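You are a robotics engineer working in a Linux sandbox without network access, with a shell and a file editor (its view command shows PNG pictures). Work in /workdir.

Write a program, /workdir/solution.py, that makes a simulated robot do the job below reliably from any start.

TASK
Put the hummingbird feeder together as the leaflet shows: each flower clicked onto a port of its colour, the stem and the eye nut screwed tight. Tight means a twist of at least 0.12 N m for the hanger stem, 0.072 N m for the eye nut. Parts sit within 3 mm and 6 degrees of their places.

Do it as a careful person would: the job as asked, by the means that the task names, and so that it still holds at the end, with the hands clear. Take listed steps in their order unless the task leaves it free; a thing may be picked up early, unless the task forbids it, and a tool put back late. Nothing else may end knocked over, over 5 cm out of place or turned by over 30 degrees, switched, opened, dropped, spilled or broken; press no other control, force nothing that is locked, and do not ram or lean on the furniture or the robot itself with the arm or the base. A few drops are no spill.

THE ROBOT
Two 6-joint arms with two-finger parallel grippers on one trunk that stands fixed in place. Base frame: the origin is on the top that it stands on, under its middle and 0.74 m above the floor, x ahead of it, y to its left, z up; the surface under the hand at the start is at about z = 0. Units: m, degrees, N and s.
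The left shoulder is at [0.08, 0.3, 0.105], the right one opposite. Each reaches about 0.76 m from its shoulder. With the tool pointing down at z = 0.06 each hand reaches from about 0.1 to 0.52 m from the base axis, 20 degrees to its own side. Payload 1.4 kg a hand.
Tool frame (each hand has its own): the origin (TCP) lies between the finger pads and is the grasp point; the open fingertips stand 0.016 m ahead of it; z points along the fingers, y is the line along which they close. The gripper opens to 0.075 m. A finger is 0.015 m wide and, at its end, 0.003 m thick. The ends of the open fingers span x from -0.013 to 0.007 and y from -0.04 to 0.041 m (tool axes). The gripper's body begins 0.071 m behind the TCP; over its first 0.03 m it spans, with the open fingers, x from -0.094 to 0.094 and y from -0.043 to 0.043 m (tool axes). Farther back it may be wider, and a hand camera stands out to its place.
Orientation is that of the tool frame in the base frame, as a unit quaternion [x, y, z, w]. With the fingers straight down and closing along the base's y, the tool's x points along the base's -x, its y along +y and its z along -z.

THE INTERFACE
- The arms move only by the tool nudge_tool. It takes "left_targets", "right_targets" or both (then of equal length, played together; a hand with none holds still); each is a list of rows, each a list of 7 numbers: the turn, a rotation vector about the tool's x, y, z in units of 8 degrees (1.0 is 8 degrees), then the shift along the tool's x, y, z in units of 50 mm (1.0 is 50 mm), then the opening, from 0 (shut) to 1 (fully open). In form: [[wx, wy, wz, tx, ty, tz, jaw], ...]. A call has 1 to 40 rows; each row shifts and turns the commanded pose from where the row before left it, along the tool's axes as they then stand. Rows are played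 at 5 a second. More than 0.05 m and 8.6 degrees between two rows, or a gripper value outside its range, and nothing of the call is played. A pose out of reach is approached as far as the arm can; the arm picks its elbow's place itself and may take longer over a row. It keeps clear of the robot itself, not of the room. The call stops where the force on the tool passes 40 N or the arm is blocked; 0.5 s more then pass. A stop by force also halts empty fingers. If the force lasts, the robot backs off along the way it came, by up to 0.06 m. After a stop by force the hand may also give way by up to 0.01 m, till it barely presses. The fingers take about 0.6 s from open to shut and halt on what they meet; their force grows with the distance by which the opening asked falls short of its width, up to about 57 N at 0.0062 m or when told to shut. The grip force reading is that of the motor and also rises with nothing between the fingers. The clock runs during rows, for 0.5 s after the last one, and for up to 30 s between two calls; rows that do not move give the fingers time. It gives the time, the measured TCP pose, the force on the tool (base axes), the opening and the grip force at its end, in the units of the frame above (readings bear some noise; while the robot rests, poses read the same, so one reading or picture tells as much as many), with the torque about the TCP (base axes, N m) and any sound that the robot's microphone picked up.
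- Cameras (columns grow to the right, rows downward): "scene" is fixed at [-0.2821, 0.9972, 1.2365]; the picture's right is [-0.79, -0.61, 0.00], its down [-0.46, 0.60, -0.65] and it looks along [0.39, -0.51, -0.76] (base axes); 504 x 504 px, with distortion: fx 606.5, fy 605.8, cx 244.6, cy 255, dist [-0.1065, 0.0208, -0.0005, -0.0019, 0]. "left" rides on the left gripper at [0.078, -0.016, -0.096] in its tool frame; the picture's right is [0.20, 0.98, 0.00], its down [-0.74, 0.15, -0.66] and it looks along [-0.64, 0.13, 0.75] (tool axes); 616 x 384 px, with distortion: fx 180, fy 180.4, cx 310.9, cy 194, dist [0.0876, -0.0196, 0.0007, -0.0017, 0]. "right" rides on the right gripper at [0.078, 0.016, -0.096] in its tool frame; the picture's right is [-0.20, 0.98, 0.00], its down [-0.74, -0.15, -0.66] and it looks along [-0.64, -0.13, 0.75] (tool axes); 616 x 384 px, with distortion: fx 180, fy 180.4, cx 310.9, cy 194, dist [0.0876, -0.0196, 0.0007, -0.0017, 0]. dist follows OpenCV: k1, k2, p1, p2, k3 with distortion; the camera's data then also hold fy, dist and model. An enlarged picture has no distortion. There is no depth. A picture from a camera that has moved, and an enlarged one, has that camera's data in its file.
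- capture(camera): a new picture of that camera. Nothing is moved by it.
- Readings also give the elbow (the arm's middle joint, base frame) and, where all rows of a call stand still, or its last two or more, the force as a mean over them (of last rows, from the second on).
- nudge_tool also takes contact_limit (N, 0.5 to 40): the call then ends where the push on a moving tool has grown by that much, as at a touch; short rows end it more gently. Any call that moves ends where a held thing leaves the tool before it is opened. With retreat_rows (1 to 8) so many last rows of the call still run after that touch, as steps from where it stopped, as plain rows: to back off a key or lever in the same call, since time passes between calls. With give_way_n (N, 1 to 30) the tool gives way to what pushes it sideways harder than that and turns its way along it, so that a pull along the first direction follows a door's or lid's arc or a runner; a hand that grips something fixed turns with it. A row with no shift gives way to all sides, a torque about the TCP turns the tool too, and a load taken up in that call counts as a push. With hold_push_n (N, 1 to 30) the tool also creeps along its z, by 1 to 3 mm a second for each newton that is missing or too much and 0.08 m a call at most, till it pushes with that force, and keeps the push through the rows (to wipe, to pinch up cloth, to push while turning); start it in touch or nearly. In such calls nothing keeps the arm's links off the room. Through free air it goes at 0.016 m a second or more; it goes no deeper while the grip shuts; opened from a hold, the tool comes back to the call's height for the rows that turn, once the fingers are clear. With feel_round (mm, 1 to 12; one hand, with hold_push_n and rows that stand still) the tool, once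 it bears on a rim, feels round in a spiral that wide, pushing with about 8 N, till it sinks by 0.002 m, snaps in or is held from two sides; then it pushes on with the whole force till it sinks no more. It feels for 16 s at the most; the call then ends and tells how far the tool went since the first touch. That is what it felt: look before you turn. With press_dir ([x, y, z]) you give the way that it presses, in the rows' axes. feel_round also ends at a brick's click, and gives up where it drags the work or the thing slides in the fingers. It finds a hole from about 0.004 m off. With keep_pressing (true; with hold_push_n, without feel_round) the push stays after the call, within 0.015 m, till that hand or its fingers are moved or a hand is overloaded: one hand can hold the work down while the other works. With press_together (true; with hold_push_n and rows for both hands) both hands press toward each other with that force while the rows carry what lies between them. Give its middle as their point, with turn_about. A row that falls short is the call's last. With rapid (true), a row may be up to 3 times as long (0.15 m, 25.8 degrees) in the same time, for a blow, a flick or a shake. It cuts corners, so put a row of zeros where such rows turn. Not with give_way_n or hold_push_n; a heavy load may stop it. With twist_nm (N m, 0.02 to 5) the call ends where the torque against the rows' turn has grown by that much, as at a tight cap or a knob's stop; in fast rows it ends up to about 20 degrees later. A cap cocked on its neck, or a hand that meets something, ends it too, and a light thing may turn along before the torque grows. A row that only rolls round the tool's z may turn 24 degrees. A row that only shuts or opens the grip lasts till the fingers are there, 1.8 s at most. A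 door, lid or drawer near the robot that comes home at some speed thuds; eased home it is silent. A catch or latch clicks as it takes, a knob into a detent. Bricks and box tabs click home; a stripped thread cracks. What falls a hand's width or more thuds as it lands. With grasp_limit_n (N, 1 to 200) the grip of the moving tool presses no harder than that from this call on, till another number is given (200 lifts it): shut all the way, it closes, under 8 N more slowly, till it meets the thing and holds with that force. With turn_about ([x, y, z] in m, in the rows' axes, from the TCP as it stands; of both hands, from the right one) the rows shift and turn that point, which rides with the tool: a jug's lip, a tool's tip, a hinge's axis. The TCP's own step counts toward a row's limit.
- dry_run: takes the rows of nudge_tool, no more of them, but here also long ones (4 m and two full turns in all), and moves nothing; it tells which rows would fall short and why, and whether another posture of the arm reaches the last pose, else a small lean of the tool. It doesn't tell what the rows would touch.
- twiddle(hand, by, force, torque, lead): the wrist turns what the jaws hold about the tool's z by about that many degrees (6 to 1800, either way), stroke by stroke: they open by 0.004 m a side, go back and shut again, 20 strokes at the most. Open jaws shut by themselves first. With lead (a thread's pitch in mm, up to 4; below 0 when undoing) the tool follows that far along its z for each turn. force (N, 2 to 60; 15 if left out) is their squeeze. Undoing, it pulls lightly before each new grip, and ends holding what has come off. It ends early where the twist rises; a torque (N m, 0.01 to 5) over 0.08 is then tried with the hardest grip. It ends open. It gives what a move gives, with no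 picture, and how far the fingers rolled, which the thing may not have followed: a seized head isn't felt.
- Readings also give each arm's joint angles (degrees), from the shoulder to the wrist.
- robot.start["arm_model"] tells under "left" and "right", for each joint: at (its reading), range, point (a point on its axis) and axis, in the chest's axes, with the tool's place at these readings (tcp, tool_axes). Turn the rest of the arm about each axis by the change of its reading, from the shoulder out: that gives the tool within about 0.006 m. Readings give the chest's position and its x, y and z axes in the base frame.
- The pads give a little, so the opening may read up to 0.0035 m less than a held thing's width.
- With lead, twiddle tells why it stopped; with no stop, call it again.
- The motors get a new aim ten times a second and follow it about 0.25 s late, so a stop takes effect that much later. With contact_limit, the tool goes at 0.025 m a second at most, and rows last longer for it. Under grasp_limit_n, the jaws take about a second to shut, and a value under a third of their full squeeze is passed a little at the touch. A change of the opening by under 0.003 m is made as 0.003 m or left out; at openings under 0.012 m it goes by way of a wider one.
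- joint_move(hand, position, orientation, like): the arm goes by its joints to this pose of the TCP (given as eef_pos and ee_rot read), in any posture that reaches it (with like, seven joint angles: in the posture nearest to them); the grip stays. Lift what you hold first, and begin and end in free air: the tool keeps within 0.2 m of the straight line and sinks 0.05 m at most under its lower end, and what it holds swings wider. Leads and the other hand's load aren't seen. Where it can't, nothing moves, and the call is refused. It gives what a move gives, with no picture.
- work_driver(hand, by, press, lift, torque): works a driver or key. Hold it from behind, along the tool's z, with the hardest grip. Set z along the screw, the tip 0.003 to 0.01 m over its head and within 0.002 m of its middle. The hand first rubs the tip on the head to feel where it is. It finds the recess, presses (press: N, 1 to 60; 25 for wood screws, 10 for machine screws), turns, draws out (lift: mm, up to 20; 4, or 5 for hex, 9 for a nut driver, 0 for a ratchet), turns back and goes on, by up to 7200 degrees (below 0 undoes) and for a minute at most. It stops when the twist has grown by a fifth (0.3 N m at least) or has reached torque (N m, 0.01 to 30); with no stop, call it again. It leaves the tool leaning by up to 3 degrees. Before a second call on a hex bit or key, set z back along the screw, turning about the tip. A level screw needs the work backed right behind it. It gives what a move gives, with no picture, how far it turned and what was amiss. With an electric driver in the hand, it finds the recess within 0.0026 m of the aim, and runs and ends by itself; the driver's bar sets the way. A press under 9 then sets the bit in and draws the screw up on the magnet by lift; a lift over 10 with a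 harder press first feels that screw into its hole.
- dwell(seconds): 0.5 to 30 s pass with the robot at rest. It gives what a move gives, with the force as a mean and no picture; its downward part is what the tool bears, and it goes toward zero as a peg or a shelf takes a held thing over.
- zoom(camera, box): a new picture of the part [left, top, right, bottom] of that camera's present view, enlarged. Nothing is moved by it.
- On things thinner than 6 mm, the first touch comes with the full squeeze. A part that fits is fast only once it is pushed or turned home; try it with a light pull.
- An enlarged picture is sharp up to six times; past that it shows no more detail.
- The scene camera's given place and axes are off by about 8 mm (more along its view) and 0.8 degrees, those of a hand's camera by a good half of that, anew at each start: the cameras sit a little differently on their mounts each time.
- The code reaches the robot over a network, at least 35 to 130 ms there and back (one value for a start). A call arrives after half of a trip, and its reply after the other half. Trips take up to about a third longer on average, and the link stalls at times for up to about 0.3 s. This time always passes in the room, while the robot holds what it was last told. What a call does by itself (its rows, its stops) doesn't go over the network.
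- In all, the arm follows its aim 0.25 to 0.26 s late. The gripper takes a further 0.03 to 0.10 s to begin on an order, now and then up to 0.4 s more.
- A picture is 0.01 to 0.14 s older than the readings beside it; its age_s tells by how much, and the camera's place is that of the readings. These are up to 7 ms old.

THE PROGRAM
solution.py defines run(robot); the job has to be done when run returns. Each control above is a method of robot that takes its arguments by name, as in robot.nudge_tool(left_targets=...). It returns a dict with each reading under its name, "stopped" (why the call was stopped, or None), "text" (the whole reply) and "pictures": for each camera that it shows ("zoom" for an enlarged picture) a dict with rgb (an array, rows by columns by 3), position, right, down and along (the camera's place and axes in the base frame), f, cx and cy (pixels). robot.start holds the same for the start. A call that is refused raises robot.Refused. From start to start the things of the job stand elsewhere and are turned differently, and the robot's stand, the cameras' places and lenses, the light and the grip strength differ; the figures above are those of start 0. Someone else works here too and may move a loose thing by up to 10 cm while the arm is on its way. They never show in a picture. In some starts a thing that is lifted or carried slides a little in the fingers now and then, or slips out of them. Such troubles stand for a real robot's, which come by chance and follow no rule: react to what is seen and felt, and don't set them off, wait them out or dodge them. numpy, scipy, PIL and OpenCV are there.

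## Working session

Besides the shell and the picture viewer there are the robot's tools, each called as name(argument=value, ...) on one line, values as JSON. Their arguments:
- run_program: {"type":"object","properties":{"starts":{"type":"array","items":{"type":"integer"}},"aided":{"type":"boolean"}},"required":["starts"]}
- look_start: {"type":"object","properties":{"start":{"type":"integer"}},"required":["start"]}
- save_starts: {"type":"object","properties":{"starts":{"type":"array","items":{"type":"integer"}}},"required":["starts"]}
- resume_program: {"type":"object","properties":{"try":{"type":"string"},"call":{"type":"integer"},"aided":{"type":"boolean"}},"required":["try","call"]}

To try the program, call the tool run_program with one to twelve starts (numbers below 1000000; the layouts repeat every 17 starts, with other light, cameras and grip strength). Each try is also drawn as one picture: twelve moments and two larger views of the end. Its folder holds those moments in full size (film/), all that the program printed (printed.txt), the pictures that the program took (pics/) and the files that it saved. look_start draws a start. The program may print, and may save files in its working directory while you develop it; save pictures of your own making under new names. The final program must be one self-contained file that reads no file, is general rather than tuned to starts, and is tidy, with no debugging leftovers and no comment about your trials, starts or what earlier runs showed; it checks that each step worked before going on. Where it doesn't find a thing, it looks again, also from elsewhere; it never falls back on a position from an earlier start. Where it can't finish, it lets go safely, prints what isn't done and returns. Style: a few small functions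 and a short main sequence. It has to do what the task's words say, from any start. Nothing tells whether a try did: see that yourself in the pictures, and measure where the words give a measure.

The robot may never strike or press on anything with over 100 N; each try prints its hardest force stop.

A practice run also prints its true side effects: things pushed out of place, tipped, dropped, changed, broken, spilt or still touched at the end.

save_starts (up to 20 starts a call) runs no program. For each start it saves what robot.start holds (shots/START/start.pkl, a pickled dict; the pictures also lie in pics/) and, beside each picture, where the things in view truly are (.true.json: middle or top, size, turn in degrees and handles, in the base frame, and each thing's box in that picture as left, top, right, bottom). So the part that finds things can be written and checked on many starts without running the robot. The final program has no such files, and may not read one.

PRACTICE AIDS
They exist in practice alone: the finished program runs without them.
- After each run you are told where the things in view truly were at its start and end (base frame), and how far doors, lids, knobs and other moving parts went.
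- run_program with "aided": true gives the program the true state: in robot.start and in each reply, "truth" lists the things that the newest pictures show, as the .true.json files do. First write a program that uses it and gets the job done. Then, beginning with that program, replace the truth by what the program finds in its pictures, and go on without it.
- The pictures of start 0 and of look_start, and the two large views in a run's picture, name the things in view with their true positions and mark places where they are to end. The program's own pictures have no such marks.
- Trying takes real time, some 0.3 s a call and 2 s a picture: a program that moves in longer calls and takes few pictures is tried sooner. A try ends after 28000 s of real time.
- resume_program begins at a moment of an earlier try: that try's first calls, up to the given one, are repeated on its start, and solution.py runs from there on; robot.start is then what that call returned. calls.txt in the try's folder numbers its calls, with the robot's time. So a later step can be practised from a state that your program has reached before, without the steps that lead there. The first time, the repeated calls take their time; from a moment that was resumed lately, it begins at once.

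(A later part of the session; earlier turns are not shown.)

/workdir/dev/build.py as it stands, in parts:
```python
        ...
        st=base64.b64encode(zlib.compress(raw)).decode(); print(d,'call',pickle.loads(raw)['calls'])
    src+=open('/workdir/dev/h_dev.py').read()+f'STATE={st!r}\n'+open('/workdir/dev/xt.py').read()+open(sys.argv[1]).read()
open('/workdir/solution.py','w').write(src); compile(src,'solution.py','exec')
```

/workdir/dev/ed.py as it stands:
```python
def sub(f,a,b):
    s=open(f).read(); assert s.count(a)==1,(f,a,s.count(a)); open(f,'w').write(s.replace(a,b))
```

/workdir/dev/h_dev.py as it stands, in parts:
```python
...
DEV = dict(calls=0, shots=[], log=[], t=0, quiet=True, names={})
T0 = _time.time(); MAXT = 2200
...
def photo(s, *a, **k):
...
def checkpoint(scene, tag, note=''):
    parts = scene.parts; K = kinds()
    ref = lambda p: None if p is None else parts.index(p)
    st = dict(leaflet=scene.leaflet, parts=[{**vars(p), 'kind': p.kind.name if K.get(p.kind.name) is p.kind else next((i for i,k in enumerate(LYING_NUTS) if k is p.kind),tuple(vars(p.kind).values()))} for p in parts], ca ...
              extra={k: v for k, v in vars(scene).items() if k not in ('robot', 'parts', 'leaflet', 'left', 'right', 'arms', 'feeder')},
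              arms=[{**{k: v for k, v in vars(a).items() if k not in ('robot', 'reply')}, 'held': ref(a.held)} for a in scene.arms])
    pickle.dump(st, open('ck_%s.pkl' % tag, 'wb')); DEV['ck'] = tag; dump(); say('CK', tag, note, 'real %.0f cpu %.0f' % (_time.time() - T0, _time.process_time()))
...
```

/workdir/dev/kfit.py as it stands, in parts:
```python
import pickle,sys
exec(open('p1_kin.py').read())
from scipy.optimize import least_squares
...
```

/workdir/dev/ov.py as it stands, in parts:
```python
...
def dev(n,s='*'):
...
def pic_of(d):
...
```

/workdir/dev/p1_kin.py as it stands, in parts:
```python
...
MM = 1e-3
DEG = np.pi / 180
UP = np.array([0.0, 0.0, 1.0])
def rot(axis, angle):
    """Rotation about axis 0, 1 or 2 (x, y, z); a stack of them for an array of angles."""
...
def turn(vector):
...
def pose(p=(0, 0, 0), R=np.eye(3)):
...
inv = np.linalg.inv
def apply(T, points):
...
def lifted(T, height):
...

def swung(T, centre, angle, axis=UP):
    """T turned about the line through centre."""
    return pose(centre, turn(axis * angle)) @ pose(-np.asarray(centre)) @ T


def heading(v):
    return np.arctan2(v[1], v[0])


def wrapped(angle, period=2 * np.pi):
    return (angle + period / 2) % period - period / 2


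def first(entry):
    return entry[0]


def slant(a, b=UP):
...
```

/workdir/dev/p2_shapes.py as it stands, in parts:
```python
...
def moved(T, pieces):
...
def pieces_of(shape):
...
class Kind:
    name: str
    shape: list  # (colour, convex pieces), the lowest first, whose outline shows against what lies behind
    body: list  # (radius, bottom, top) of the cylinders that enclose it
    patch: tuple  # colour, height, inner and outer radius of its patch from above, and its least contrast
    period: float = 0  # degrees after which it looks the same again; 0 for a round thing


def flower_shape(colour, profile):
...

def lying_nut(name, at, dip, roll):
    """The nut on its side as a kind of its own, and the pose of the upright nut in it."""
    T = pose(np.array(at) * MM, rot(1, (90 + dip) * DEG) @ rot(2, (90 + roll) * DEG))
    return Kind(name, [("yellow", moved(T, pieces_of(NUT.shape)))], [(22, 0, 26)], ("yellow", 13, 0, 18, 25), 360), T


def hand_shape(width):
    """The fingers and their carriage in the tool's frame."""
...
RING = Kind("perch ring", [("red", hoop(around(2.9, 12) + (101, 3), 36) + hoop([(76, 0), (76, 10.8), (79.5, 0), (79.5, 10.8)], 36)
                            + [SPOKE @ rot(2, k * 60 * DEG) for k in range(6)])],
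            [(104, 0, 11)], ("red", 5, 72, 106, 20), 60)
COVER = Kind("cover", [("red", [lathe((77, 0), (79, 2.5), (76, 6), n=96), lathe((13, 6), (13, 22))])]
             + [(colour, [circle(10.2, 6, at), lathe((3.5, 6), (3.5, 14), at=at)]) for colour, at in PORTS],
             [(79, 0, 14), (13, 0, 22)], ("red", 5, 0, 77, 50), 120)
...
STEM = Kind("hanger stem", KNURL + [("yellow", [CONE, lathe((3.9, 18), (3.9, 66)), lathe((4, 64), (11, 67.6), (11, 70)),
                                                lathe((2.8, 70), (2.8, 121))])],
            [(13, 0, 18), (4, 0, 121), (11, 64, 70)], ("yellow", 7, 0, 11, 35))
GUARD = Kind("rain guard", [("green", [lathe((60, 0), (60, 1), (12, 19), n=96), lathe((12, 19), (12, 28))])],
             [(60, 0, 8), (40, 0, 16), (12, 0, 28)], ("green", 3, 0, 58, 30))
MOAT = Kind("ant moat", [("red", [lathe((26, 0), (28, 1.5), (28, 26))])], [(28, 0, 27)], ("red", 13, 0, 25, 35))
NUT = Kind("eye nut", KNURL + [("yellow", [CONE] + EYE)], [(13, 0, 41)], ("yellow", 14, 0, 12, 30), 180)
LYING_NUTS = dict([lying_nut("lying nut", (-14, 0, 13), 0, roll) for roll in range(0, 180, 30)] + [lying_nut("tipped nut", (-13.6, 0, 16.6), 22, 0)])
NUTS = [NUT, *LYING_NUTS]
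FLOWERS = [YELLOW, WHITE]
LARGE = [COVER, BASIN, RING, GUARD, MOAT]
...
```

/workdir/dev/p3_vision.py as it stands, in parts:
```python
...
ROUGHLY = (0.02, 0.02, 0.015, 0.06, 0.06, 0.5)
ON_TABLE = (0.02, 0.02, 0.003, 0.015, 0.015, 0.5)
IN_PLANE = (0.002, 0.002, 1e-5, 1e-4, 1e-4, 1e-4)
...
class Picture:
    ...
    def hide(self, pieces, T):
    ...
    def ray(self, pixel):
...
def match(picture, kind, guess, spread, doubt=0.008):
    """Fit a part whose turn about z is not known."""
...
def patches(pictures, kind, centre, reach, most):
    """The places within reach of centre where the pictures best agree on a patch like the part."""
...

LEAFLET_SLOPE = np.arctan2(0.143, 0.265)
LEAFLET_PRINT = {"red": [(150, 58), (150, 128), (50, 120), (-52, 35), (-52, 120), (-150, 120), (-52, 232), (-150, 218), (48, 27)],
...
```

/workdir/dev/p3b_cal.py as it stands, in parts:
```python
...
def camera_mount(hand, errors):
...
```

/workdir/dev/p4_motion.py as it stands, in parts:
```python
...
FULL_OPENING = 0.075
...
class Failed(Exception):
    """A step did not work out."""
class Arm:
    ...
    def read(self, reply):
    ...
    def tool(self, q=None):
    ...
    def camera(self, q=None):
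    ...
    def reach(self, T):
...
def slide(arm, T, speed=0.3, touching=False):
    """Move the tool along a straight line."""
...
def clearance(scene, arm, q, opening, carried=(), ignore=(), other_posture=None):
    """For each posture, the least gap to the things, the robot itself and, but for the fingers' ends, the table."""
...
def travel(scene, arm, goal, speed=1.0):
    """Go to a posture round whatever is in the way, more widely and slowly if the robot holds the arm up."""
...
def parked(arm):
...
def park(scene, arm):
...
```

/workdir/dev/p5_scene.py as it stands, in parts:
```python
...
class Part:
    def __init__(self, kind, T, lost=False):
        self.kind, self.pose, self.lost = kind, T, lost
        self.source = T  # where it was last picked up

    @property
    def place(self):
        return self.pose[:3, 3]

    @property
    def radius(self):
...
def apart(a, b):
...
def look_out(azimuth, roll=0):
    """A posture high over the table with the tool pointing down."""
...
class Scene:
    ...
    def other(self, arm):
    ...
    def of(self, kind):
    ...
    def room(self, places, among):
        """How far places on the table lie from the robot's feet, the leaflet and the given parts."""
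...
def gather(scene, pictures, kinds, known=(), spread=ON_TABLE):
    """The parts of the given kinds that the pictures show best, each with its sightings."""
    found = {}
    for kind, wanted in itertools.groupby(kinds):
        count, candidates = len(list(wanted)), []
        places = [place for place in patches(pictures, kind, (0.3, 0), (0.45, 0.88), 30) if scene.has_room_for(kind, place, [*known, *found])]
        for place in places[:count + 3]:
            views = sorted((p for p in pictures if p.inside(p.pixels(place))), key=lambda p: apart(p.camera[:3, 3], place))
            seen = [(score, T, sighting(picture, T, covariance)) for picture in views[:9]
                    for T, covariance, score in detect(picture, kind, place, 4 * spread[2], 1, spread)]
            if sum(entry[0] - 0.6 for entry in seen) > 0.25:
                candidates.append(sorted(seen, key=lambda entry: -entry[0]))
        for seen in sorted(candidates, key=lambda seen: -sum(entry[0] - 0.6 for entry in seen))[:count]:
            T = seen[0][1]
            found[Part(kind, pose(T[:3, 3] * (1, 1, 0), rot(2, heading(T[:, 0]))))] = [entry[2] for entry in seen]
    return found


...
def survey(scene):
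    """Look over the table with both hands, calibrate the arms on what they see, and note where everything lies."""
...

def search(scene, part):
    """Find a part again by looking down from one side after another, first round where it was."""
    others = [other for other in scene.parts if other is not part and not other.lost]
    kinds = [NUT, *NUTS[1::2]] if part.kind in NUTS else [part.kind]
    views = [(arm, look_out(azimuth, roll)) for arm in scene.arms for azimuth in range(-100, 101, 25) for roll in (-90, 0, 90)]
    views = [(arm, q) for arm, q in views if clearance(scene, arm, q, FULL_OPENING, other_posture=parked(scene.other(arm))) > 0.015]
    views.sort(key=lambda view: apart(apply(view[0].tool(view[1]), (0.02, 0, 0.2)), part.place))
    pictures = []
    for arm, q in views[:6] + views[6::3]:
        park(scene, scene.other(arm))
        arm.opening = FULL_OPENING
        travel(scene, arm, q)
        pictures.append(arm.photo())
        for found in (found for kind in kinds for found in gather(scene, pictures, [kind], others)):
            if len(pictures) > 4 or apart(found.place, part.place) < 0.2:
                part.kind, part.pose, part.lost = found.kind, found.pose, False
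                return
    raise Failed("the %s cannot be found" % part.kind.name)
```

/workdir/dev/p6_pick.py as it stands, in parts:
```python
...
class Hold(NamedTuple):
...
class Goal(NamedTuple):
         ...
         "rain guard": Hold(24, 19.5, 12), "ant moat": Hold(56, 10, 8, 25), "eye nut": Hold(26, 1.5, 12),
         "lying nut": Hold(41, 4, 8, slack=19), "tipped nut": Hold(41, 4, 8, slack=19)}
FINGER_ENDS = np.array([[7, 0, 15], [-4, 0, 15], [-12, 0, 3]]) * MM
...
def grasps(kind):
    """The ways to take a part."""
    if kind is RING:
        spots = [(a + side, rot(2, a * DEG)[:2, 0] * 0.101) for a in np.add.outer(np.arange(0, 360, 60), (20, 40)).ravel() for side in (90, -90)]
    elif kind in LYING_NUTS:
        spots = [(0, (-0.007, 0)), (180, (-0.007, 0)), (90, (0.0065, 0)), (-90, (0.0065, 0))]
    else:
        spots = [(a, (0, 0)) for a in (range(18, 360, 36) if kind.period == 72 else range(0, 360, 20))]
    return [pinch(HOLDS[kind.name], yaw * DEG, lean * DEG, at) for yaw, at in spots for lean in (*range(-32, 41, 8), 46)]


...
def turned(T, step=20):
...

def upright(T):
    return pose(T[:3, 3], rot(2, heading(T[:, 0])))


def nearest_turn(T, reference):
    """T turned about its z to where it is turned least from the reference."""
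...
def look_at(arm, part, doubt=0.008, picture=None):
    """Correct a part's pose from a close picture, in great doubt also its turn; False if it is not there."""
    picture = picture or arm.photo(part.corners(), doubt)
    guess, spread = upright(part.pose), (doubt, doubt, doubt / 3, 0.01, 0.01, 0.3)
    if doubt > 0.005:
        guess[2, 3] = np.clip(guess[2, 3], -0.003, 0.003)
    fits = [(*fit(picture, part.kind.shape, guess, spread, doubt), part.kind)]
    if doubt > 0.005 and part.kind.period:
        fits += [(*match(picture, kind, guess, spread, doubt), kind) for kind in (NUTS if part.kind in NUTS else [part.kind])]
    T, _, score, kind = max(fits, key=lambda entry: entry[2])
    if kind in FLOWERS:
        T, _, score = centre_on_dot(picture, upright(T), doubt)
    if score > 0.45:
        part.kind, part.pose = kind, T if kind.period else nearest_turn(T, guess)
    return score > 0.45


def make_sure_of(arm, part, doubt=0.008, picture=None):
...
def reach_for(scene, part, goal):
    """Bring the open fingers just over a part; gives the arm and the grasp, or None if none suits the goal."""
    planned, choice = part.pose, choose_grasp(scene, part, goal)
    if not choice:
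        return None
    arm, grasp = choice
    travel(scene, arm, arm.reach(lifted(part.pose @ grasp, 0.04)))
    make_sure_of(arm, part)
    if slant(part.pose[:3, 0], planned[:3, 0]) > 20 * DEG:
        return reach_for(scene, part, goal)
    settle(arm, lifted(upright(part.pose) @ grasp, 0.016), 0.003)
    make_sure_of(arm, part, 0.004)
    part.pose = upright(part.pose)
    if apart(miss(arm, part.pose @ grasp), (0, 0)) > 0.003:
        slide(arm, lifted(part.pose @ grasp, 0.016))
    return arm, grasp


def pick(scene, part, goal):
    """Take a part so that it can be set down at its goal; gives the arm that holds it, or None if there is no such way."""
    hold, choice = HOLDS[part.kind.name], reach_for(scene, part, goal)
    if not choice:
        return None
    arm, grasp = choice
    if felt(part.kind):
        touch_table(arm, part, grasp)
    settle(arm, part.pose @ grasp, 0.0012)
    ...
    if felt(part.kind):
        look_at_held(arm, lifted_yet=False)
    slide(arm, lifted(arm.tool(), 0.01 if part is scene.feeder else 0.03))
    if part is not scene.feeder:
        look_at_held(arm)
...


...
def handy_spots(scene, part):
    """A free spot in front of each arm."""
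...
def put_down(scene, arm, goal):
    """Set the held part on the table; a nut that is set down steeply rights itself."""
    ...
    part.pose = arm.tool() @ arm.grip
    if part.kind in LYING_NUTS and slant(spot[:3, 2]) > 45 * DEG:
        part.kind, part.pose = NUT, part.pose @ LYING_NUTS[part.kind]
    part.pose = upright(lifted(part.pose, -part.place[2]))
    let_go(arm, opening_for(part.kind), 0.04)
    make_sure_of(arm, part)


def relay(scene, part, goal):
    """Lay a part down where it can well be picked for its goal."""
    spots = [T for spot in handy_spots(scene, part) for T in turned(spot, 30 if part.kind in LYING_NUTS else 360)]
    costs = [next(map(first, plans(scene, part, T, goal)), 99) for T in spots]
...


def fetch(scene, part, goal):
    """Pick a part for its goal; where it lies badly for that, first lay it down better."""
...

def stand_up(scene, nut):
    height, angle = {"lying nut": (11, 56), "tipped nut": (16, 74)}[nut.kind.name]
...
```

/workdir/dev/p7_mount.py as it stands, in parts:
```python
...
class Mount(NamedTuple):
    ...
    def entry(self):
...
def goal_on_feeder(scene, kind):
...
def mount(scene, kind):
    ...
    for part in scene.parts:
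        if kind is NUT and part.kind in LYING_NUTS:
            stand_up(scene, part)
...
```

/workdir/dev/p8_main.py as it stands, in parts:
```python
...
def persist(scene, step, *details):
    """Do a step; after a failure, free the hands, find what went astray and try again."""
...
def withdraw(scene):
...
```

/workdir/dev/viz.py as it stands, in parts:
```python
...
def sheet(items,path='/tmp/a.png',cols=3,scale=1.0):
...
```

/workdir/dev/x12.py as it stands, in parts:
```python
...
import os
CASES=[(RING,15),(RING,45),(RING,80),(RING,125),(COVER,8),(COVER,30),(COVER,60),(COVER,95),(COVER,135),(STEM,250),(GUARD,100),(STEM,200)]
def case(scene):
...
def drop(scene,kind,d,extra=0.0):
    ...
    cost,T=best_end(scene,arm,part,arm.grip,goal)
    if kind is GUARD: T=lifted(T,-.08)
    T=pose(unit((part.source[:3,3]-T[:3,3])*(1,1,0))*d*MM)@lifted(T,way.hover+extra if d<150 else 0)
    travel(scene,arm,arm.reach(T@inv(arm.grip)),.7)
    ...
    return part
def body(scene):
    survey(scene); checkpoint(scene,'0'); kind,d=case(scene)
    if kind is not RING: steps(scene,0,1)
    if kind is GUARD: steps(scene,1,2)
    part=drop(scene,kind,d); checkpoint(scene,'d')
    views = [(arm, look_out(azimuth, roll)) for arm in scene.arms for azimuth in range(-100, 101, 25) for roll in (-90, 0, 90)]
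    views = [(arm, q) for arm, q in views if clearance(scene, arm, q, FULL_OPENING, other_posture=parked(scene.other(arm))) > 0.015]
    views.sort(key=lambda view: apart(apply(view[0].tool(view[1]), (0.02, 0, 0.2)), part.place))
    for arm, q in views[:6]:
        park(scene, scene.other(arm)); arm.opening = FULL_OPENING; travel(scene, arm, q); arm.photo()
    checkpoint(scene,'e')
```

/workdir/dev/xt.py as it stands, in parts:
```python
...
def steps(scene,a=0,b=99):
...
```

```bash
cd /workdir/dev; grep -h -B3 -A8 FAILED /workdir/runs/031_start10[16]/log.txt | cut -c1-200; grep DROPPED /workdir/runs/031*/log.txt; cat > t75.py <<'E'
from ov import *
def views(s,run='31'):
    D=dev(run,str(s)); return [pic_of(d) for d in D['shots'][-6:]]
if __name__=='__main__':
    out=[]
    for s in (102,103,104,105,106,108,109,110,112,111):
        V=views(s)
        for p in V[:2]: out.append(('%d:%d'%(s,p.n),p.rgb))
    sheet(out,cols=4,scale=.62)
E
python3 t75.py
```

```text
[37 52s] grasp right [ 78.  36.  -8. -28.  -0.  -2.] 1 r0:10.0
[39 55s] travel right [ 78.  34. -15. -20.  -0.  -2.] lean 0
[40 55s] look perch ring False [224.2  39.7   0. ] tilt [0. 0.]
[40 55s] FAILED: the perch ring is not as it was left
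[42 59s] travel right [-45. -10.   8. -10.   0.   0.] lean 11
[44 65s] travel left [-75.   0.   0.  -6.   0. -90.] lean 2
[45 65s] FOUND perch ring [249.1 -51.4   0. ]
[47 71s] travel left [ 45. -10.   8. -10.   0.   0.] lean 9
[48 71s] grasp right [ 71.   4.  36. -40.  -0.  45.] 1 r0:10.0
[50 75s] travel right [ 71.   0.  30. -31.  -0.  45.] lean 1
[51 75s] look perch ring True [249.4 -51.4   0.6] tilt [-0.2  0.2]
[53 77s] look perch ring True [248.6 -51.2   0. ] tilt [-0.   0.1]
--
[37 56s] grasp right [ 65.  38. -11. -26.   2.   1.] 1 r0:10.0
[39 59s] travel right [ 65.  36. -18. -17.   2.   1.] lean 1
[40 59s] look perch ring False [294.2   5.8   0. ] tilt [0. 0.]
[40 59s] FAILED: the perch ring is not as it was left
[42 62s] travel right [ 50.   0.   0.  -6.   0. -90.] lean 7
[43 62s] FOUND perch ring [348.3  74.1   0. ]
[44 62s] grasp right [ 44.  29.   4. -31.   2. -78.] 1 r0:10.0
[46 66s] travel right [ 43.  27.  -2. -23.   2. -78.] lean 0
[47 66s] look perch ring True [346.   75.    1.5] tilt [-0.1  0. ]
[49 68s] look perch ring True [344.5  76.5   1.6] tilt [-0.   0.1]
[54 74s] held 0.99 width 4.0 [  6.2 100.2  17.4] tilt [0.1 0.6]
[54 74s] picked perch ring right [344.5  76.5] lean 1
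/workdir/runs/031_start101/log.txt:[125 155s] DROPPED hanger stem 200 [ 399.4 -395.    73. ]
/workdir/runs/031_start102/log.txt:[82 127s] DROPPED perch ring 15 [289.3 208.3  55.5]
/workdir/runs/031_start103/log.txt:[49 66s] DROPPED perch ring 45 [ 259.3 -142.    55.5]
/workdir/runs/031_start104/log.txt:[51 73s] DROPPED perch ring 80 [290.9 119.7  55.5]
/workdir/runs/031_start105/log.txt:[85 128s] DROPPED perch ring 125 [319.  -51.   55.5]
/workdir/runs/031_start106/log.txt:[83 107s] DROPPED cover 8 [ 267.  -233.6   97. ]
/workdir/runs/031_start107/log.txt:[75 100s] DROPPED cover 30 [244.  242.4  98.6]
/workdir/runs/031_start108/log.txt:[77 96s] DROPPED cover 60 [ 241.6 -172.    98.3]
/workdir/runs/031_start109/log.txt:[110 154s] DROPPED cover 95 [ 209.8 -195.6   98.9]
/workdir/runs/031_start110/log.txt:[75 94s] DROPPED cover 135 [257.6 100.4  97. ]
/workdir/runs/031_start111/log.txt:[79 101s] DROPPED hanger stem 250 [403.7  34.7  72.2]
/workdir/runs/031_start112/log.txt:[102 125s] DROPPED rain guard 100 [353.  158.7 126.5]
```

View /tmp/a.png

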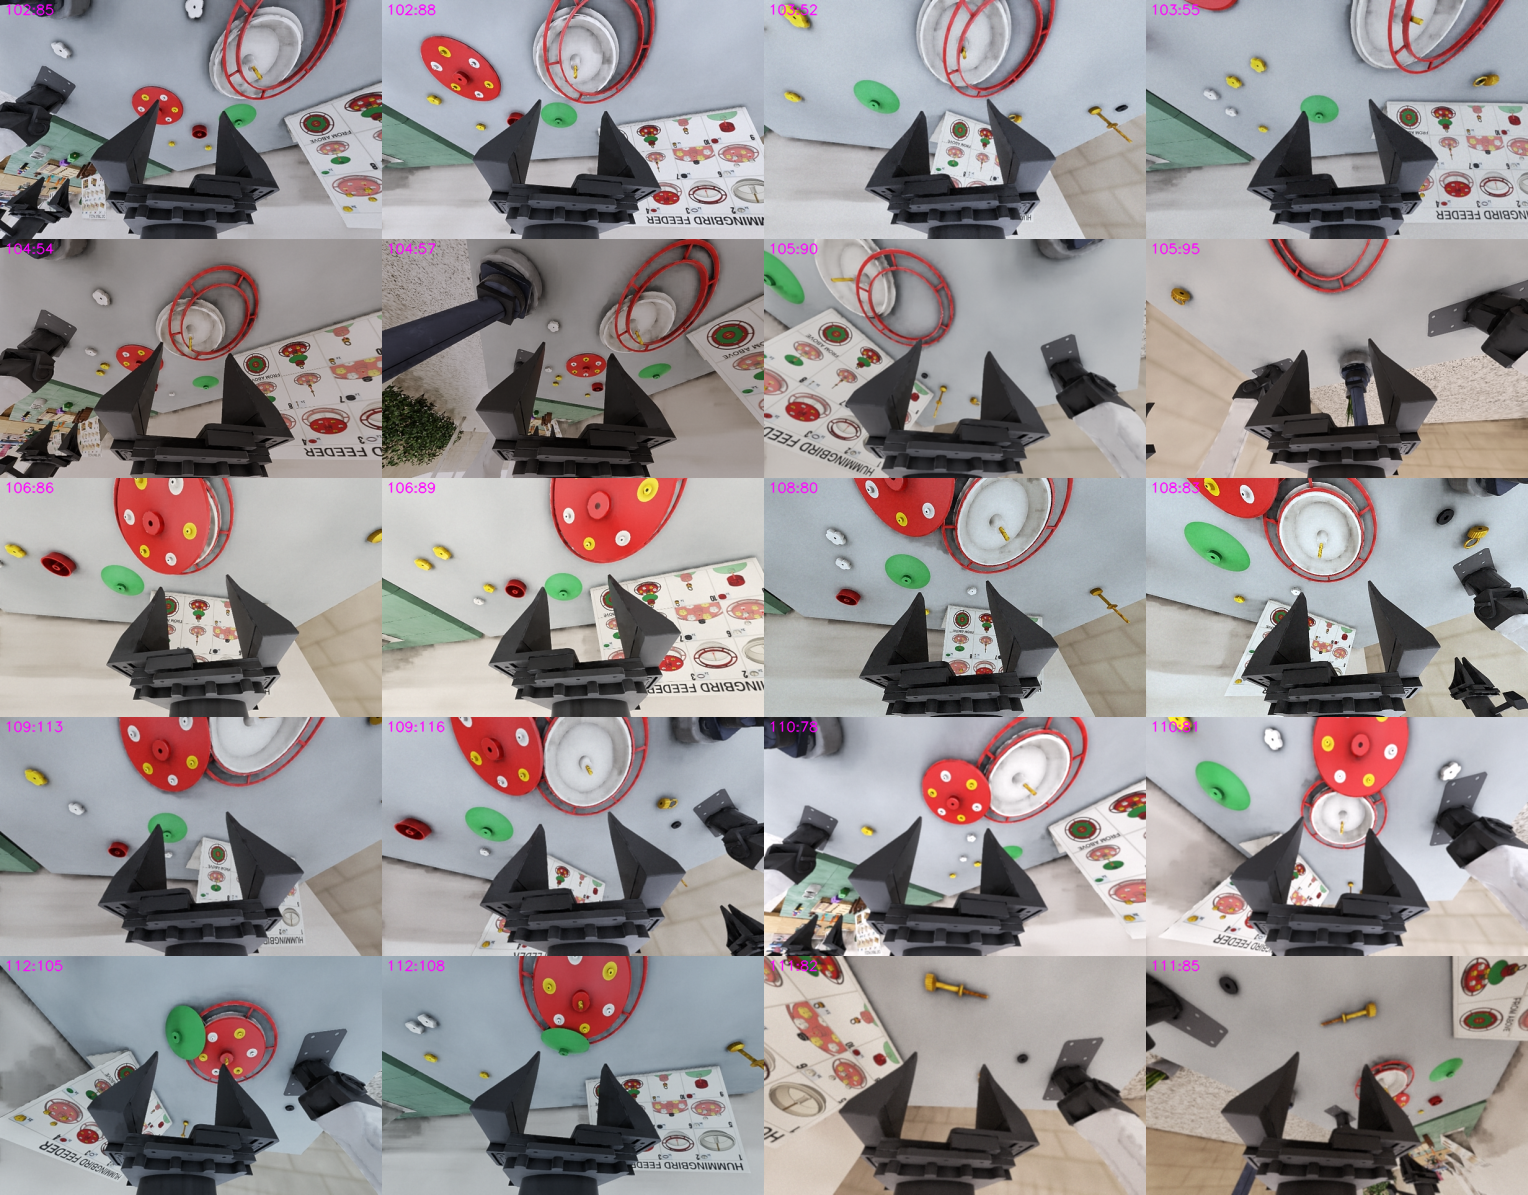

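```bash
cd /workdir/dev; cat > t76.py <<'E'
from t75 import *
import dv
TRUE={102:(RING,.277,.245,.038),103:(RING,.252,-.12,.037),104:(RING,.284,.102,.037),105:(RING,.314,-.049,.032),106:(COVER,.259,-.253,.079),108:(COVER,.224,-.281,.03),109:(COVER,.241,-.249,.033),110:(COVER,.258,.087,.034),112:(GUARD,.362,.15,.04),107:(COVER,.197,.071,.011)}
def state(s,run='31',tag='d'):
    st=pickle.load(open(glob.glob(f'/workdir/runs/0{run}_start{s}')[0]+f'/ck_{tag}.pkl','rb')); K={k.name:k for k in list(vars(dv).values()) if isinstance(k,Kind)}; P=[]
    for d in st['parts']:
        p=Part(None,None); vars(p).update(d); p.kind=K[d['kind']] if isinstance(d['kind'],str) else NUTS[1+d['kind']] if isinstance(d['kind'],int) else Kind(*d['kind']); P.append(p)
    return P,st
def load(s):
    V=views(s); P,st=state(s)
    for p in V: p.hide(hand_shape(.075),p.camera@inv(camera_mount(p.hand,st['arms'][p.hand=='right']['errors'])))
    return V,P,[p for p in P if p.lost][0],st
if __name__=='__main__':
    for s in TRUE:
        V,P,part,st=load(s); kind=part.kind; t=np.array(TRUE[s][1:]); print(s,kind.name,t,'dropped at',part.place)
        for p in V:
            t0=time.time()
            r=[match(p,kind,pose(c+UP*h),(.03,.03,.03,.25,.25,.5),.02) for c in patches([p],kind,part.place,.15,1) for h in (0.015,)]
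            print('  ',p.n,p.camera[:3,3],[(round(x[2],2),((apply(x[0],UP*kind.body[-1][2]/2e3)-t)*1e3).round(),round(slant(x[0][:3,2])/DEG)) for x in r],'%.1f'%(time.time()-t0))
    p=V[0]; r=p.ray(np.array([308,100])); print(apply(inv(p.camera),p.camera[:3,3]-r*p.camera[2,3]/r[2]))
E
python3 t76.py
```

```text
102 perch ring [0.28 0.24 0.04] dropped at [0.22 0.14 0.  ]
   85 [0.14 0.16 0.27] [(np.float64(0.95), array([ 0., -2.,  0.]), 18)] 0.0
   88 [0.19 0.21 0.27] [(np.float64(0.33), array([ 14.,  -7., -23.]), 15)] 0.0
   91 [0.32 0.18 0.29] [(np.float64(0.92), array([ 1., -1.,  1.]), 19)] 0.0
   94 [0.28 0.06 0.29] [(np.float64(0.95), array([-0., -2.,  1.]), 18)] 0.0
   97 [ 0.15 -0.01  0.29] [(np.float64(0.29), array([ 66.,  37., -59.]), 6)] 0.0
   100 [0.08 0.14 0.27] [(np.float64(0.21), array([ 29., -20.,   9.]), 10)] 0.0
103 perch ring [ 0.25 -0.12  0.04] dropped at [ 0.28 -0.24  0.  ]
   52 [ 0.2  -0.22  0.28] [(np.float64(0.93), array([ 2., -2.,  1.]), 18)] 0.0
   55 [ 0.21 -0.29  0.27] [(np.float64(0.95), array([ 3., -1., -0.]), 17)] 0.0
   58 [ 0.36 -0.18  0.29] [(np.float64(0.94), array([ 2., -2., -1.]), 18)] 0.0
   61 [ 0.35 -0.3   0.29] [(np.float64(0.2), array([  4.,  -0., -25.]), 4)] 0.0
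   64 [ 0.27 -0.06  0.29] [(np.float64(0.29), array([  3.,  -6., -12.]), 26)] 0.0
   67 [ 0.15 -0.17  0.27] [(np.float64(0.37), array([ 21.,  -8., -26.]), 11)] 0.0
104 perch ring [0.28 0.1  0.04] dropped at [0.19 0.09 0.  ]
   54 [0.14 0.16 0.26] [(np.float64(0.3), array([28., -1., -2.]), 20)] 0.0
   57 [0.07 0.13 0.27] [(np.float64(0.94), array([8., 0., 0.]), 18)] 0.0
   60 [ 0.16 -0.02  0.27] [(np.float64(0.92), array([8., 2., 1.]), 18)] 0.0
   63 [0.24 0.08 0.29] [(np.float64(0.56), array([ -1., -24.,   8.]), 32)] 0.0
   68 [ 0.25 -0.07  0.28] [(np.float64(0.41), array([ 13., -24.,  17.]), 14)] 0.0
   71 [0.16 0.01 0.28] [(np.float64(0.29), array([ 20., -22.,   0.]), 9)] 0.0
105 perch ring [ 0.31 -0.05  0.03] dropped at [0.25 0.02 0.  ]
   90 [ 0.15 -0.02  0.3 ] [(np.float64(0.94), array([ 8., -6.,  0.]), 15)] 0.0
   95 [ 0.26 -0.08  0.29] [(np.float64(0.92), array([ 8., -5., -0.]), 15)] 0.0
   100 [0.14 0.15 0.27] [(np.float64(0.26), array([ 55., -35.,  -8.]), 17)] 0.0
   105 [ 0.16 -0.    0.28] [(np.float64(0.94), array([ 7., -5.,  1.]), 15)] 0.0
   110 [0.22 0.06 0.28] [(np.float64(0.23), array([ -20., -122.,  -84.]), 42)] 0.0
   113 [0.32 0.16 0.28] [(np.float64(0.95), array([10., -4.,  1.]), 15)] 0.0
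106 cover [ 0.26 -0.25  0.08] dropped at [ 0.27 -0.23  0.  ]
   86 [ 0.18 -0.22  0.28] [(np.float64(0.22), array([ 79.,  -3., -67.]), 16)] 0.0
   89 [ 0.21 -0.28  0.28] [(np.float64(0.29), array([ 49.,  61., -27.]), 26)] 0.0
   92 [ 0.33 -0.3   0.29] [(np.float64(0.3), array([-56.,  24., -45.]), 28)] 0.0
   95 [ 0.35 -0.18  0.29] [(np.float64(0.79), array([-8., -2.,  0.]), 28)] 0.0
   98 [ 0.26 -0.06  0.29] [(np.float64(0.93), array([-9., -1., -0.]), 29)] 0.0
   101 [ 0.31 -0.18  0.29] [(np.float64(0.78), array([-6., -2.,  3.]), 29)] 0.0
108 cover [ 0.22 -0.28  0.03] dropped at [ 0.24 -0.17  0.  ]
   80 [ 0.19 -0.21  0.27] [(np.float64(0.31), array([-18.,  20.,  -2.]), 15)] 0.0
   83 [ 0.14 -0.16  0.26] [(np.float64(0.11), array([ 4., 31., 70.]), 39)] 0.0
   86 [ 0.26 -0.06  0.29] [(np.float64(0.95), array([ 1., -0.,  0.]), 14)] 0.0
   89 [ 0.32 -0.17  0.29] [(np.float64(0.35), array([-27.,  18., -44.]), 22)] 0.0
   92 [ 0.34 -0.29  0.29] [(np.float64(0.98), array([ 2., -2.,  1.]), 14)] 0.0
   95 [ 0.21 -0.28  0.27] [(np.float64(1.0), array([ 2., -2.,  1.]), 14)] 0.0
109 cover [ 0.24 -0.25  0.03] dropped at [ 0.21 -0.19  0.  ]
   113 [ 0.2  -0.22  0.28] [(np.float64(0.97), array([-3., -1., -1.]), 16)] 0.0
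   116 [ 0.15 -0.17  0.28] [(np.float64(0.95), array([-4.,  0., -1.]), 16)] 0.0
   119 [ 0.32 -0.18  0.28] [(np.float64(0.98), array([-1.,  0.,  1.]), 16)] 0.0
   122 [ 0.28 -0.07  0.29] [(np.float64(0.93), array([-4.,  1., -1.]), 16)] 0.0
   125 [ 0.22 -0.28  0.28] [(np.float64(1.0), array([-4., -2., -0.]), 17)] 0.0
   128 [ 0.34 -0.3   0.28] [(np.float64(0.98), array([-3.,  0.,  0.]), 16)] 0.0
110 cover [0.26 0.09 0.03] dropped at [0.26 0.1  0.  ]
   78 [0.15 0.18 0.28] [(np.float64(0.96), array([-4.,  5.,  0.]), 18)] 0.0
   81 [0.27 0.07 0.28] [(np.float64(1.0), array([-4.,  6., -0.]), 17)] 0.0
   84 [0.32 0.17 0.29] [(np.float64(0.99), array([-5.,  4.,  0.]), 17)] 0.0
   87 [0.15 0.   0.28] [(np.float64(0.27), array([17., 31., -6.]), 8)] 0.0
   90 [0.25 0.07 0.29] [(np.float64(1.0), array([-5.,  3.,  0.]), 18)] 0.0
   93 [0.2  0.23 0.27] [(np.float64(0.92), array([-4.,  7., -1.]), 18)] 0.0
112 rain guard [0.36 0.15 0.04] dropped at [0.35 0.16 0.  ]
   105 [0.27 0.07 0.3 ] [(np.float64(1.0), array([ 5.,  2., -1.]), 28)] 0.0
   108 [0.2  0.22 0.28] [(np.float64(0.99), array([ 5.,  1., -2.]), 28)] 0.0
   111 [0.32 0.17 0.29] [(np.float64(1.0), array([7., 3., 0.]), 28)] 0.0
   114 [0.35 0.3  0.29] [(np.float64(1.0), array([ 6.,  3., -1.]), 28)] 0.0
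   117 [0.35 0.19 0.3 ] [(np.float64(1.0), array([ 4.,  2., -2.]), 27)] 0.0
   120 [0.15 0.16 0.27] [(np.float64(0.99), array([ 7.,  3., -2.]), 28)] 0.0
107 cover [0.2  0.07 0.01] dropped at [0.25 0.24 0.  ]
   78 [0.19 0.23 0.28] [(np.float64(0.97), array([-2.,  6., -0.]), 0)] 0.0
   81 [0.21 0.29 0.28] [(np.float64(0.2), array([47., 52., 57.]), 59)] 0.0
   84 [0.35 0.17 0.29] [(np.float64(0.13), array([ 3., 59., 52.]), 54)] 0.0
   87 [0.35 0.31 0.29] [(np.float64(0.94), array([-3.,  3., -2.]), 1)] 0.0
   90 [0.15 0.18 0.28] [(np.float64(0.99), array([-2.,  4., -0.]), 0)] 0.0
   93 [0.27 0.07 0.29] [(np.float64(1.0), array([-1.,  5.,  0.]), 0)] 0.0
[ 0.   -0.13  0.26]
```

```bash
cd /workdir/dev; python3 - <<'E'
from ed import sub
sub('p2_shapes.py','''    period: float = 0  # degrees after which it looks the same again; 0 for a round thing
''','''    period: float = 0  # degrees after which it looks the same again; 0 for a round thing
    standing: tuple = (None, None)  # for a part on its side: its kind when it stands, and the pose of that in this one
''')
sub('p2_shapes.py','''def lying_nut(name, at, dip, roll):
    """The nut on its side as a kind of its own, and the pose of the upright nut in it."""
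    T = pose(np.array(at) * MM, rot(1, (90 + dip) * DEG) @ rot(2, (90 + roll) * DEG))
    return Kind(name, [("yellow", moved(T, pieces_of(NUT.shape)))], [(22, 0, 26)], ("yellow", 13, 0, 18, 25), 360), T
''','''def on_its_side(kind, name, at, dip, roll=0):
    """A brass part that lies with its top toward x, as a kind of its own."""
    T = pose(np.array(at) * MM, rot(1, (90 + dip) * DEG) @ rot(2, (90 + roll) * DEG))
    return Kind(name, [("yellow", moved(T, pieces_of(kind.shape)))], [(22, 0, 26)], ("yellow", 13, 0, 18, 25), 360, (kind, T))
''')
sub('p2_shapes.py','''LYING_NUTS = dict([lying_nut("lying nut", (-14, 0, 13), 0, roll) for roll in range(0, 180, 30)] + [lying_nut("tipped nut", (-13.6, 0, 16.6), 22, 0)])
NUTS = [NUT, *LYING_NUTS]
''','''NUTS = [NUT, *(on_its_side(NUT, "lying nut", (-14, 0, 13), 0, roll) for roll in range(0, 180, 30)),
        on_its_side(NUT, "tipped nut", (-13.6, 0, 16.6), 22)]
LYING_STEM = on_its_side(STEM, "lying stem", (-11, 0, 13.4), 2)
''')
sub('p3_vision.py','''ON_TABLE = (''','''ASKEW = (0.03, 0.03, 0.03, 0.25, 0.25, 0.5)
ON_TABLE = (''')
sub('p3_vision.py','''LEAFLET_SLOPE = ''','''def detect_askew(picture, kind, centre):
    """The pose of a large part near centre that may lean on something else; None unless it shows clearly."""
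    for place in patches([picture], kind, centre, 0.25, 3):
        T, _, score = match(picture, kind, pose(place + UP * 0.015), ASKEW, 0.02)
        if score > 0.85 and -0.008 < T[2, 3] < 0.1 and slant(T[:3, 2]) < 45 * DEG:
            return T
    return None


LEAFLET_SLOPE = ''')
sub('p5_scene.py','''        self.source = T  # where it was last picked up
''','''        self.source = T  # where it was last picked up
        self.askew = False  # whether it has fallen onto something

    def rest(self):
        """Its pose without the tilt that is only a measuring error."""
        return self.pose if self.askew else upright(self.pose)
''')
sub('p6_pick.py','''def upright(T):
    return pose(T[:3, 3], rot(2, heading(T[:, 0])))


''','')
sub('p1_kin.py','''def swung(T, centre, angle, axis=UP):
    """T turned about the line through centre."""
    return pose(centre, turn(axis * angle)) @ pose(-np.asarray(centre)) @ T


def heading(v):
    return np.arctan2(v[1], v[0])


def wrapped(angle, period=2 * np.pi):
    return (angle + period / 2) % period - period / 2
''','''def heading(v):
    return np.arctan2(v[1], v[0])


def upright(T):
    return pose(T[:3, 3], rot(2, heading(T[:, 0])))


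def grounded(T):
    return upright(lifted(T, -T[2, 3]))
''')
sub('p5_scene.py','''            T = seen[0][1]
            found[Part(kind, pose(T[:3, 3] * (1, 1, 0), rot(2, heading(T[:, 0]))))] = [entry[2] for entry in seen]''','''            found[Part(kind, grounded(seen[0][1]))] = [entry[2] for entry in seen]''')
s=open('p5_scene.py').read(); s=s[:s.index('def search(')]+'''def recognise(scene, part, pictures):
    """Note where the pictures show a lost part; one that is far from where it was lost needs several of them."""
    T = detect_askew(pictures[-1], part.kind, part.place) if part.kind in (RING, COVER, GUARD, MOAT) else None
    if T is not None and scene.room(T[:3, 3], []) > 0:
        part.askew = slant(T[:3, 2]) > 4 * DEG or T[2, 3] > 0.015
        part.pose, part.lost = T if part.askew else grounded(T), False
        return
    others = [other for other in scene.parts if not other.lost]
    for kind in next((kinds for kinds in (NUTS, [STEM, LYING_STEM]) if part.kind in kinds), [part.kind]):
        for found in gather(scene, pictures, [kind], others):
            if len(pictures) > 4 or apart(found.place, part.place) < 0.2:
                part.kind, part.pose, part.askew, part.lost = kind, found.pose, False, False
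                return


def search(scene, part):
    """Find a part again by looking down from one side after another, first round where it was."""
    views = [(arm, look_out(azimuth, roll)) for arm in scene.arms for azimuth in range(-100, 101, 25) for roll in (-90, 0, 90)]
    views = [(arm, q) for arm, q in views if clearance(scene, arm, q, FULL_OPENING, other_posture=parked(scene.other(arm))) > 0.015]
    views.sort(key=lambda view: apart(apply(view[0].camera(view[1]), (0, -0.1, 0.26)), part.place))
    pictures = []
    for arm, q in views[:6] + views[6::3]:
        park(scene, scene.other(arm))
        arm.opening = FULL_OPENING
        travel(scene, arm, q)
        pictures.append(arm.photo())
        recognise(scene, part, pictures)
        if not part.lost:
            return
    raise Failed("the %s cannot be found" % part.kind.name)
'''
open('p5_scene.py','w').write(s)
sub('p6_pick.py','''"tipped nut": Hold(41, 4, 8, slack=19)}''','''"tipped nut": Hold(41, 4, 8, slack=19), "lying stem": Hold(22, 4, 8)}''')
sub('p6_pick.py','''    elif kind in LYING_NUTS:
        spots''','''    elif kind is LYING_STEM:
        spots = [(0, (0.057, 0)), (180, (0.057, 0))]
    elif kind in NUTS[1:]:
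        spots''')
sub('p6_pick.py','''    guess, spread = upright(part.pose), (doubt, doubt, doubt / 3, 0.01, 0.01, 0.3)
    if doubt > 0.005:
''','''    guess, tilt = part.rest(), 0.05 if part.askew else 0.01
    spread = (doubt, doubt, doubt / 3, tilt, tilt, 0.3)
    if doubt > 0.005 and not part.askew:
''')
sub('p6_pick.py','''    travel(scene, arm, arm.reach(lifted(part.pose @ grasp, 0.04)))
''','''    travel(scene, arm, arm.reach(part.pose @ lifted(grasp, 0.04)))
''')
sub('p6_pick.py','''lifted(upright(part.pose) @ grasp, 0.016), 0.003)
    make_sure_of(arm, part, 0.004)
    part.pose = upright(part.pose)
''','''part.rest() @ lifted(grasp, 0.016), 0.003)
    make_sure_of(arm, part, 0.004)
    part.pose = part.rest()
''')
sub('p6_pick.py','''slide(arm, lifted(part.pose @ grasp, 0.016))''','''slide(arm, part.pose @ lifted(grasp, 0.016))''')
sub('p6_pick.py','''    slide(arm, lifted(arm.tool(), 0.01 if part is scene.feeder else 0.03))
''','''    slide(arm, lifted(arm.tool(), 0.01 if part is scene.feeder else 0.09 if part.askew else 0.03))
    part.askew = False
''')
sub('p6_pick.py','''    if part.kind in LYING_NUTS and slant(spot[:3, 2]) > 45 * DEG:
        part.kind, part.pose = NUT, part.pose @ LYING_NUTS[part.kind]
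    part.pose = upright(lifted(part.pose, -part.place[2]))
''','''    if slant(spot[:3, 2]) > 45 * DEG:
        part.kind, part.pose = part.kind.standing[0], part.pose @ part.kind.standing[1]
    part.pose = grounded(part.pose)
''')
sub('p6_pick.py','30 if part.kind in LYING_NUTS else 360','30 if part.kind.period == 360 else 360')
s=open('p6_pick.py').read(); s=s[:s.index('def stand_up(')]+'''def stand_up(scene, part):
    """Set the stem upright, or the nut so steeply that it falls upright."""
    if part.kind is LYING_STEM:
        steep, lean = inv(part.kind.standing[1]), 62
    else:
        height, angle = {"lying nut": (11, 56), "tipped nut": (16, 74)}[part.kind.name]
        steep, lean = pose(UP * height * MM, rot(1, -angle * DEG)), 44
    goal = Goal([T @ steep for spot in handy_spots(scene, part) for T in turned(spot)], lean=lean)
    put_down(scene, fetch(scene, part, goal), goal)
'''
open('p6_pick.py','w').write(s)
sub('p7_mount.py','if kind is NUT and part.kind in LYING_NUTS:','if part.kind.standing[0] is kind:')
sub('h_dev.py','for i,k in enumerate(LYING_NUTS)','for i,k in enumerate(NUTS[1:])')
E
grep -n "LYING_NUTS\|swung\|wrapped" p*.py h_dev.py xt.py t18.py t67.py; cat > t77.py <<'E'
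from t76 import *
class S(Scene):
    def __init__(s,P,st): s.parts,s.leaflet=P,st['leaflet']
for s in [*TRUE,111,101]:
    V,P,part,st=load(s); sc=S(P,st); k0,T0=part.kind,part.pose; out=[]
    for i in range(6):
        t0=time.time(); part.kind,part.pose,part.lost=k0,T0,True; recognise(sc,part,V[:i+1] if i<1 else V[i:i+1])
        out.append('-' if part.lost else '%s %s a%d t%.0f h%.0f'%(part.kind.name[:5],(part.place*1e3).round(),part.askew,slant(part.pose[:3,2])/DEG,heading(part.pose[:,0])/DEG))
    print(s,*out,sep=' | ')
E
python3 t77.py
```

```text
t18.py:23:    if part.kind in LYING_NUTS and slant(T[:3,2])>.8: part.kind,part.pose=NUT,upright(T@LYING_NUTS[part.kind]); part.pose[2,3]=0
102 | perch [278. 241.  33.] a1 t18 h-35 | - | perch [278. 242.  34.] a1 t19 h23 | perch [277. 241.  34.] a1 t18 h-35 | - | -
103 | perch [ 254. -124.   32.] a1 t18 h-8 | perch [ 255. -123.   31.] a1 t17 h-0 | perch [ 255. -123.   31.] a1 t18 h1 | - | - | -
104 | - | perch [292. 101.  32.] a1 t18 h-4 | perch [292. 102.  33.] a1 t18 h-3 | - | - | -
105 | perch [322. -56.  27.] a1 t15 h-4 | perch [323. -56.  26.] a1 t15 h7 | perch [322. -56.  28.] a1 t15 h-4 | perch [322. -56.  28.] a1 t15 h-4 | - | perch [324. -54.  27.] a1 t15 h-3
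106 | - | - | - | - | cover [ 252. -249.   69.] a1 t29 h-26 | -
108 | - | - | cover [ 226. -279.   20.] a1 t14 h-0 | - | cover [ 227. -280.   21.] a1 t14 h-0 | cover [ 226. -280.   20.] a1 t14 h-0
109 | cover [ 236. -247.   22.] a1 t16 h-39 | cover [ 236. -246.   22.] a1 t16 h-38 | cover [ 239. -246.   24.] a1 t16 h-38 | cover [ 236. -246.   22.] a1 t16 h-39 | cover [ 236. -248.   22.] a1 t17 h-38 | cover [ 236. -246.   22.] a1 t16 h-38
110 | cover [255.  95.  24.] a1 t18 h-23 | cover [255.  96.  23.] a1 t17 h-23 | cover [255.  95.  24.] a1 t17 h-23 | - | cover [254.  93.  24.] a1 t18 h-23 | cover [255.  97.  23.] a1 t18 h-23
112 | rain  [361. 156.  26.] a1 t28 h13 | rain  [361. 154.  25.] a1 t28 h2 | rain  [364. 156.  28.] a1 t28 h3 | rain  [362. 157.  27.] a1 t28 h-5 | rain  [361. 156.  25.] a1 t27 h6 | rain  [363. 156.  26.] a1 t28 h5
107 | cover [195.  77.   0.] a0 t0 h-2 | - | - | cover [194.  74.   0.] a0 t0 h-3 | cover [195.  75.   0.] a0 t0 h-2 | cover [196.  76.   0.] a0 t0 h-2
111 | lying [364.  50.   0.] a0 t0 h159 | lying [362.  49.   0.] a0 t0 h158 | lying [362.  55.   0.] a0 t0 h159 | - | - | lying [364.  51.   0.] a0 t0 h159
101 | hange [ 401. -397.    0.] a0 t0 h9 | - | - | hange [ 405. -391.    0.] a0 t0 h-13 | - | -
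```

```bash
cd /workdir/dev; python3 - <<'E'
from ed import sub
sub('p3_vision.py','''    for place in patches([picture], kind, centre, 0.25, 3):
        T, _, score = match(picture, kind, pose(place + UP * 0.015), ASKEW, 0.02)
''','''    for place, nearer in itertools.product(patches([picture], kind, centre, 0.25, 3), (0.05, 0.2)):
        T, _, score = match(picture, kind, pose(place + nearer * (picture.camera[:3, 3] - place)), ASKEW, 0.02)
''')
sub('t18.py','if part.kind in LYING_NUTS and slant(T[:3,2])>.8: part.kind,part.pose=NUT,upright(T@LYING_NUTS[part.kind])','if part.kind.standing[0] and slant(T[:3,2])>.8: part.kind,part.pose=part.kind.standing[0],upright(T@part.kind.standing[1])')
s=open('x12.py').read(); s=s[:s.index('def body')].replace('(COVER,30)','(MOAT,85)').replace('(STEM,200)','(STEM,201)').replace("if kind is GUARD: T=lifted(T,-.08)","if kind in (GUARD,MOAT): T=lifted(T,-.09)").replace("if d<150 else 0","if d<150 or d==201 else 0")+'''def body(scene):
    survey(scene); checkpoint(scene,'0'); kind,d=case(scene)
    if kind is not RING: steps(scene,0,1)
    if kind in (GUARD,MOAT): steps(scene,1,2)
    DEV['quiet']=False
    persist(scene,lambda sc: drop(sc,kind,d)); checkpoint(scene,'d')
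    if kind is RING: steps(scene,0,1)
    elif kind is COVER: steps(scene,1,4 if d==60 else 2)
    else:
        def fix(sc):
            for p in sc.parts:
                if p.kind is LYING_STEM: stand_up(sc,p)
            relay(sc,sc.of(kind)[0],goal_on_feeder(sc,kind))
        persist(scene,fix)
    withdraw(scene); checkpoint(scene,'e')
'''
open('x13.py','w').write(s)
E
python3 t77.py | cut -c1-250; python3 build.py x13.py
```

```text
102 | perch [278. 242.  33.] a1 t19 h-35 | perch [278. 243.  33.] a1 t18 h24 | - | perch [277. 241.  33.] a1 t18 h24 | - | -
103 | perch [ 254. -124.   32.] a1 t18 h1 | - | - | - | - | perch [ 253. -123.   32.] a1 t18 h0
104 | perch [292. 103.  33.] a1 t18 h-3 | perch [292. 101.  32.] a1 t18 h-4 | perch [292. 102.  33.] a1 t18 h-3 | - | - | -
105 | perch [322. -56.  27.] a1 t15 h-4 | perch [323. -55.  27.] a1 t15 h30 | - | perch [322. -56.  28.] a1 t15 h-4 | - | perch [324. -54.  27.] a1 t15 h-3
106 | - | - | - | - | cover [ 252. -249.   69.] a1 t29 h-26 | -
108 | - | - | cover [ 226. -279.   20.] a1 t14 h-0 | - | cover [ 227. -280.   21.] a1 t14 h-0 | cover [ 226. -280.   20.] a1 t14 h-0
109 | cover [ 236. -247.   22.] a1 t16 h-39 | cover [ 236. -246.   22.] a1 t16 h-38 | cover [ 239. -246.   24.] a1 t16 h-38 | cover [ 236. -246.   22.] a1 t16 h-39 | cover [ 236. -248.   22.] a1 t17 h-38 | cover [ 236. -246.   22.] a1 t16 h-38
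110 | cover [255.  95.  24.] a1 t18 h-23 | cover [255.  96.  23.] a1 t17 h-23 | cover [255.  95.  24.] a1 t17 h-23 | cover [254.  95.  23.] a1 t17 h-23 | cover [254.  93.  24.] a1 t18 h-23 | cover [255.  97.  23.] a1 t18 h-23
112 | rain  [361. 156.  26.] a1 t28 h9 | rain  [361. 154.  25.] a1 t28 h4 | rain  [364. 156.  28.] a1 t28 h2 | rain  [362. 157.  27.] a1 t28 h-6 | rain  [361. 155.  27.] a1 t27 h10 | rain  [363. 156.  26.] a1 t28 h7
107 | cover [195.  77.   0.] a0 t0 h-2 | - | - | cover [194.  74.   0.] a0 t0 h-3 | cover [195.  75.   0.] a0 t0 h-2 | cover [196.  76.   0.] a0 t0 h-2
111 | lying [364.  50.   0.] a0 t0 h159 | lying [362.  49.   0.] a0 t0 h158 | lying [362.  55.   0.] a0 t0 h159 | - | - | lying [364.  51.   0.] a0 t0 h159
101 | hange [ 401. -397.    0.] a0 t0 h9 | - | - | hange [ 405. -391.    0.] a0 t0 h-13 | - | -
```

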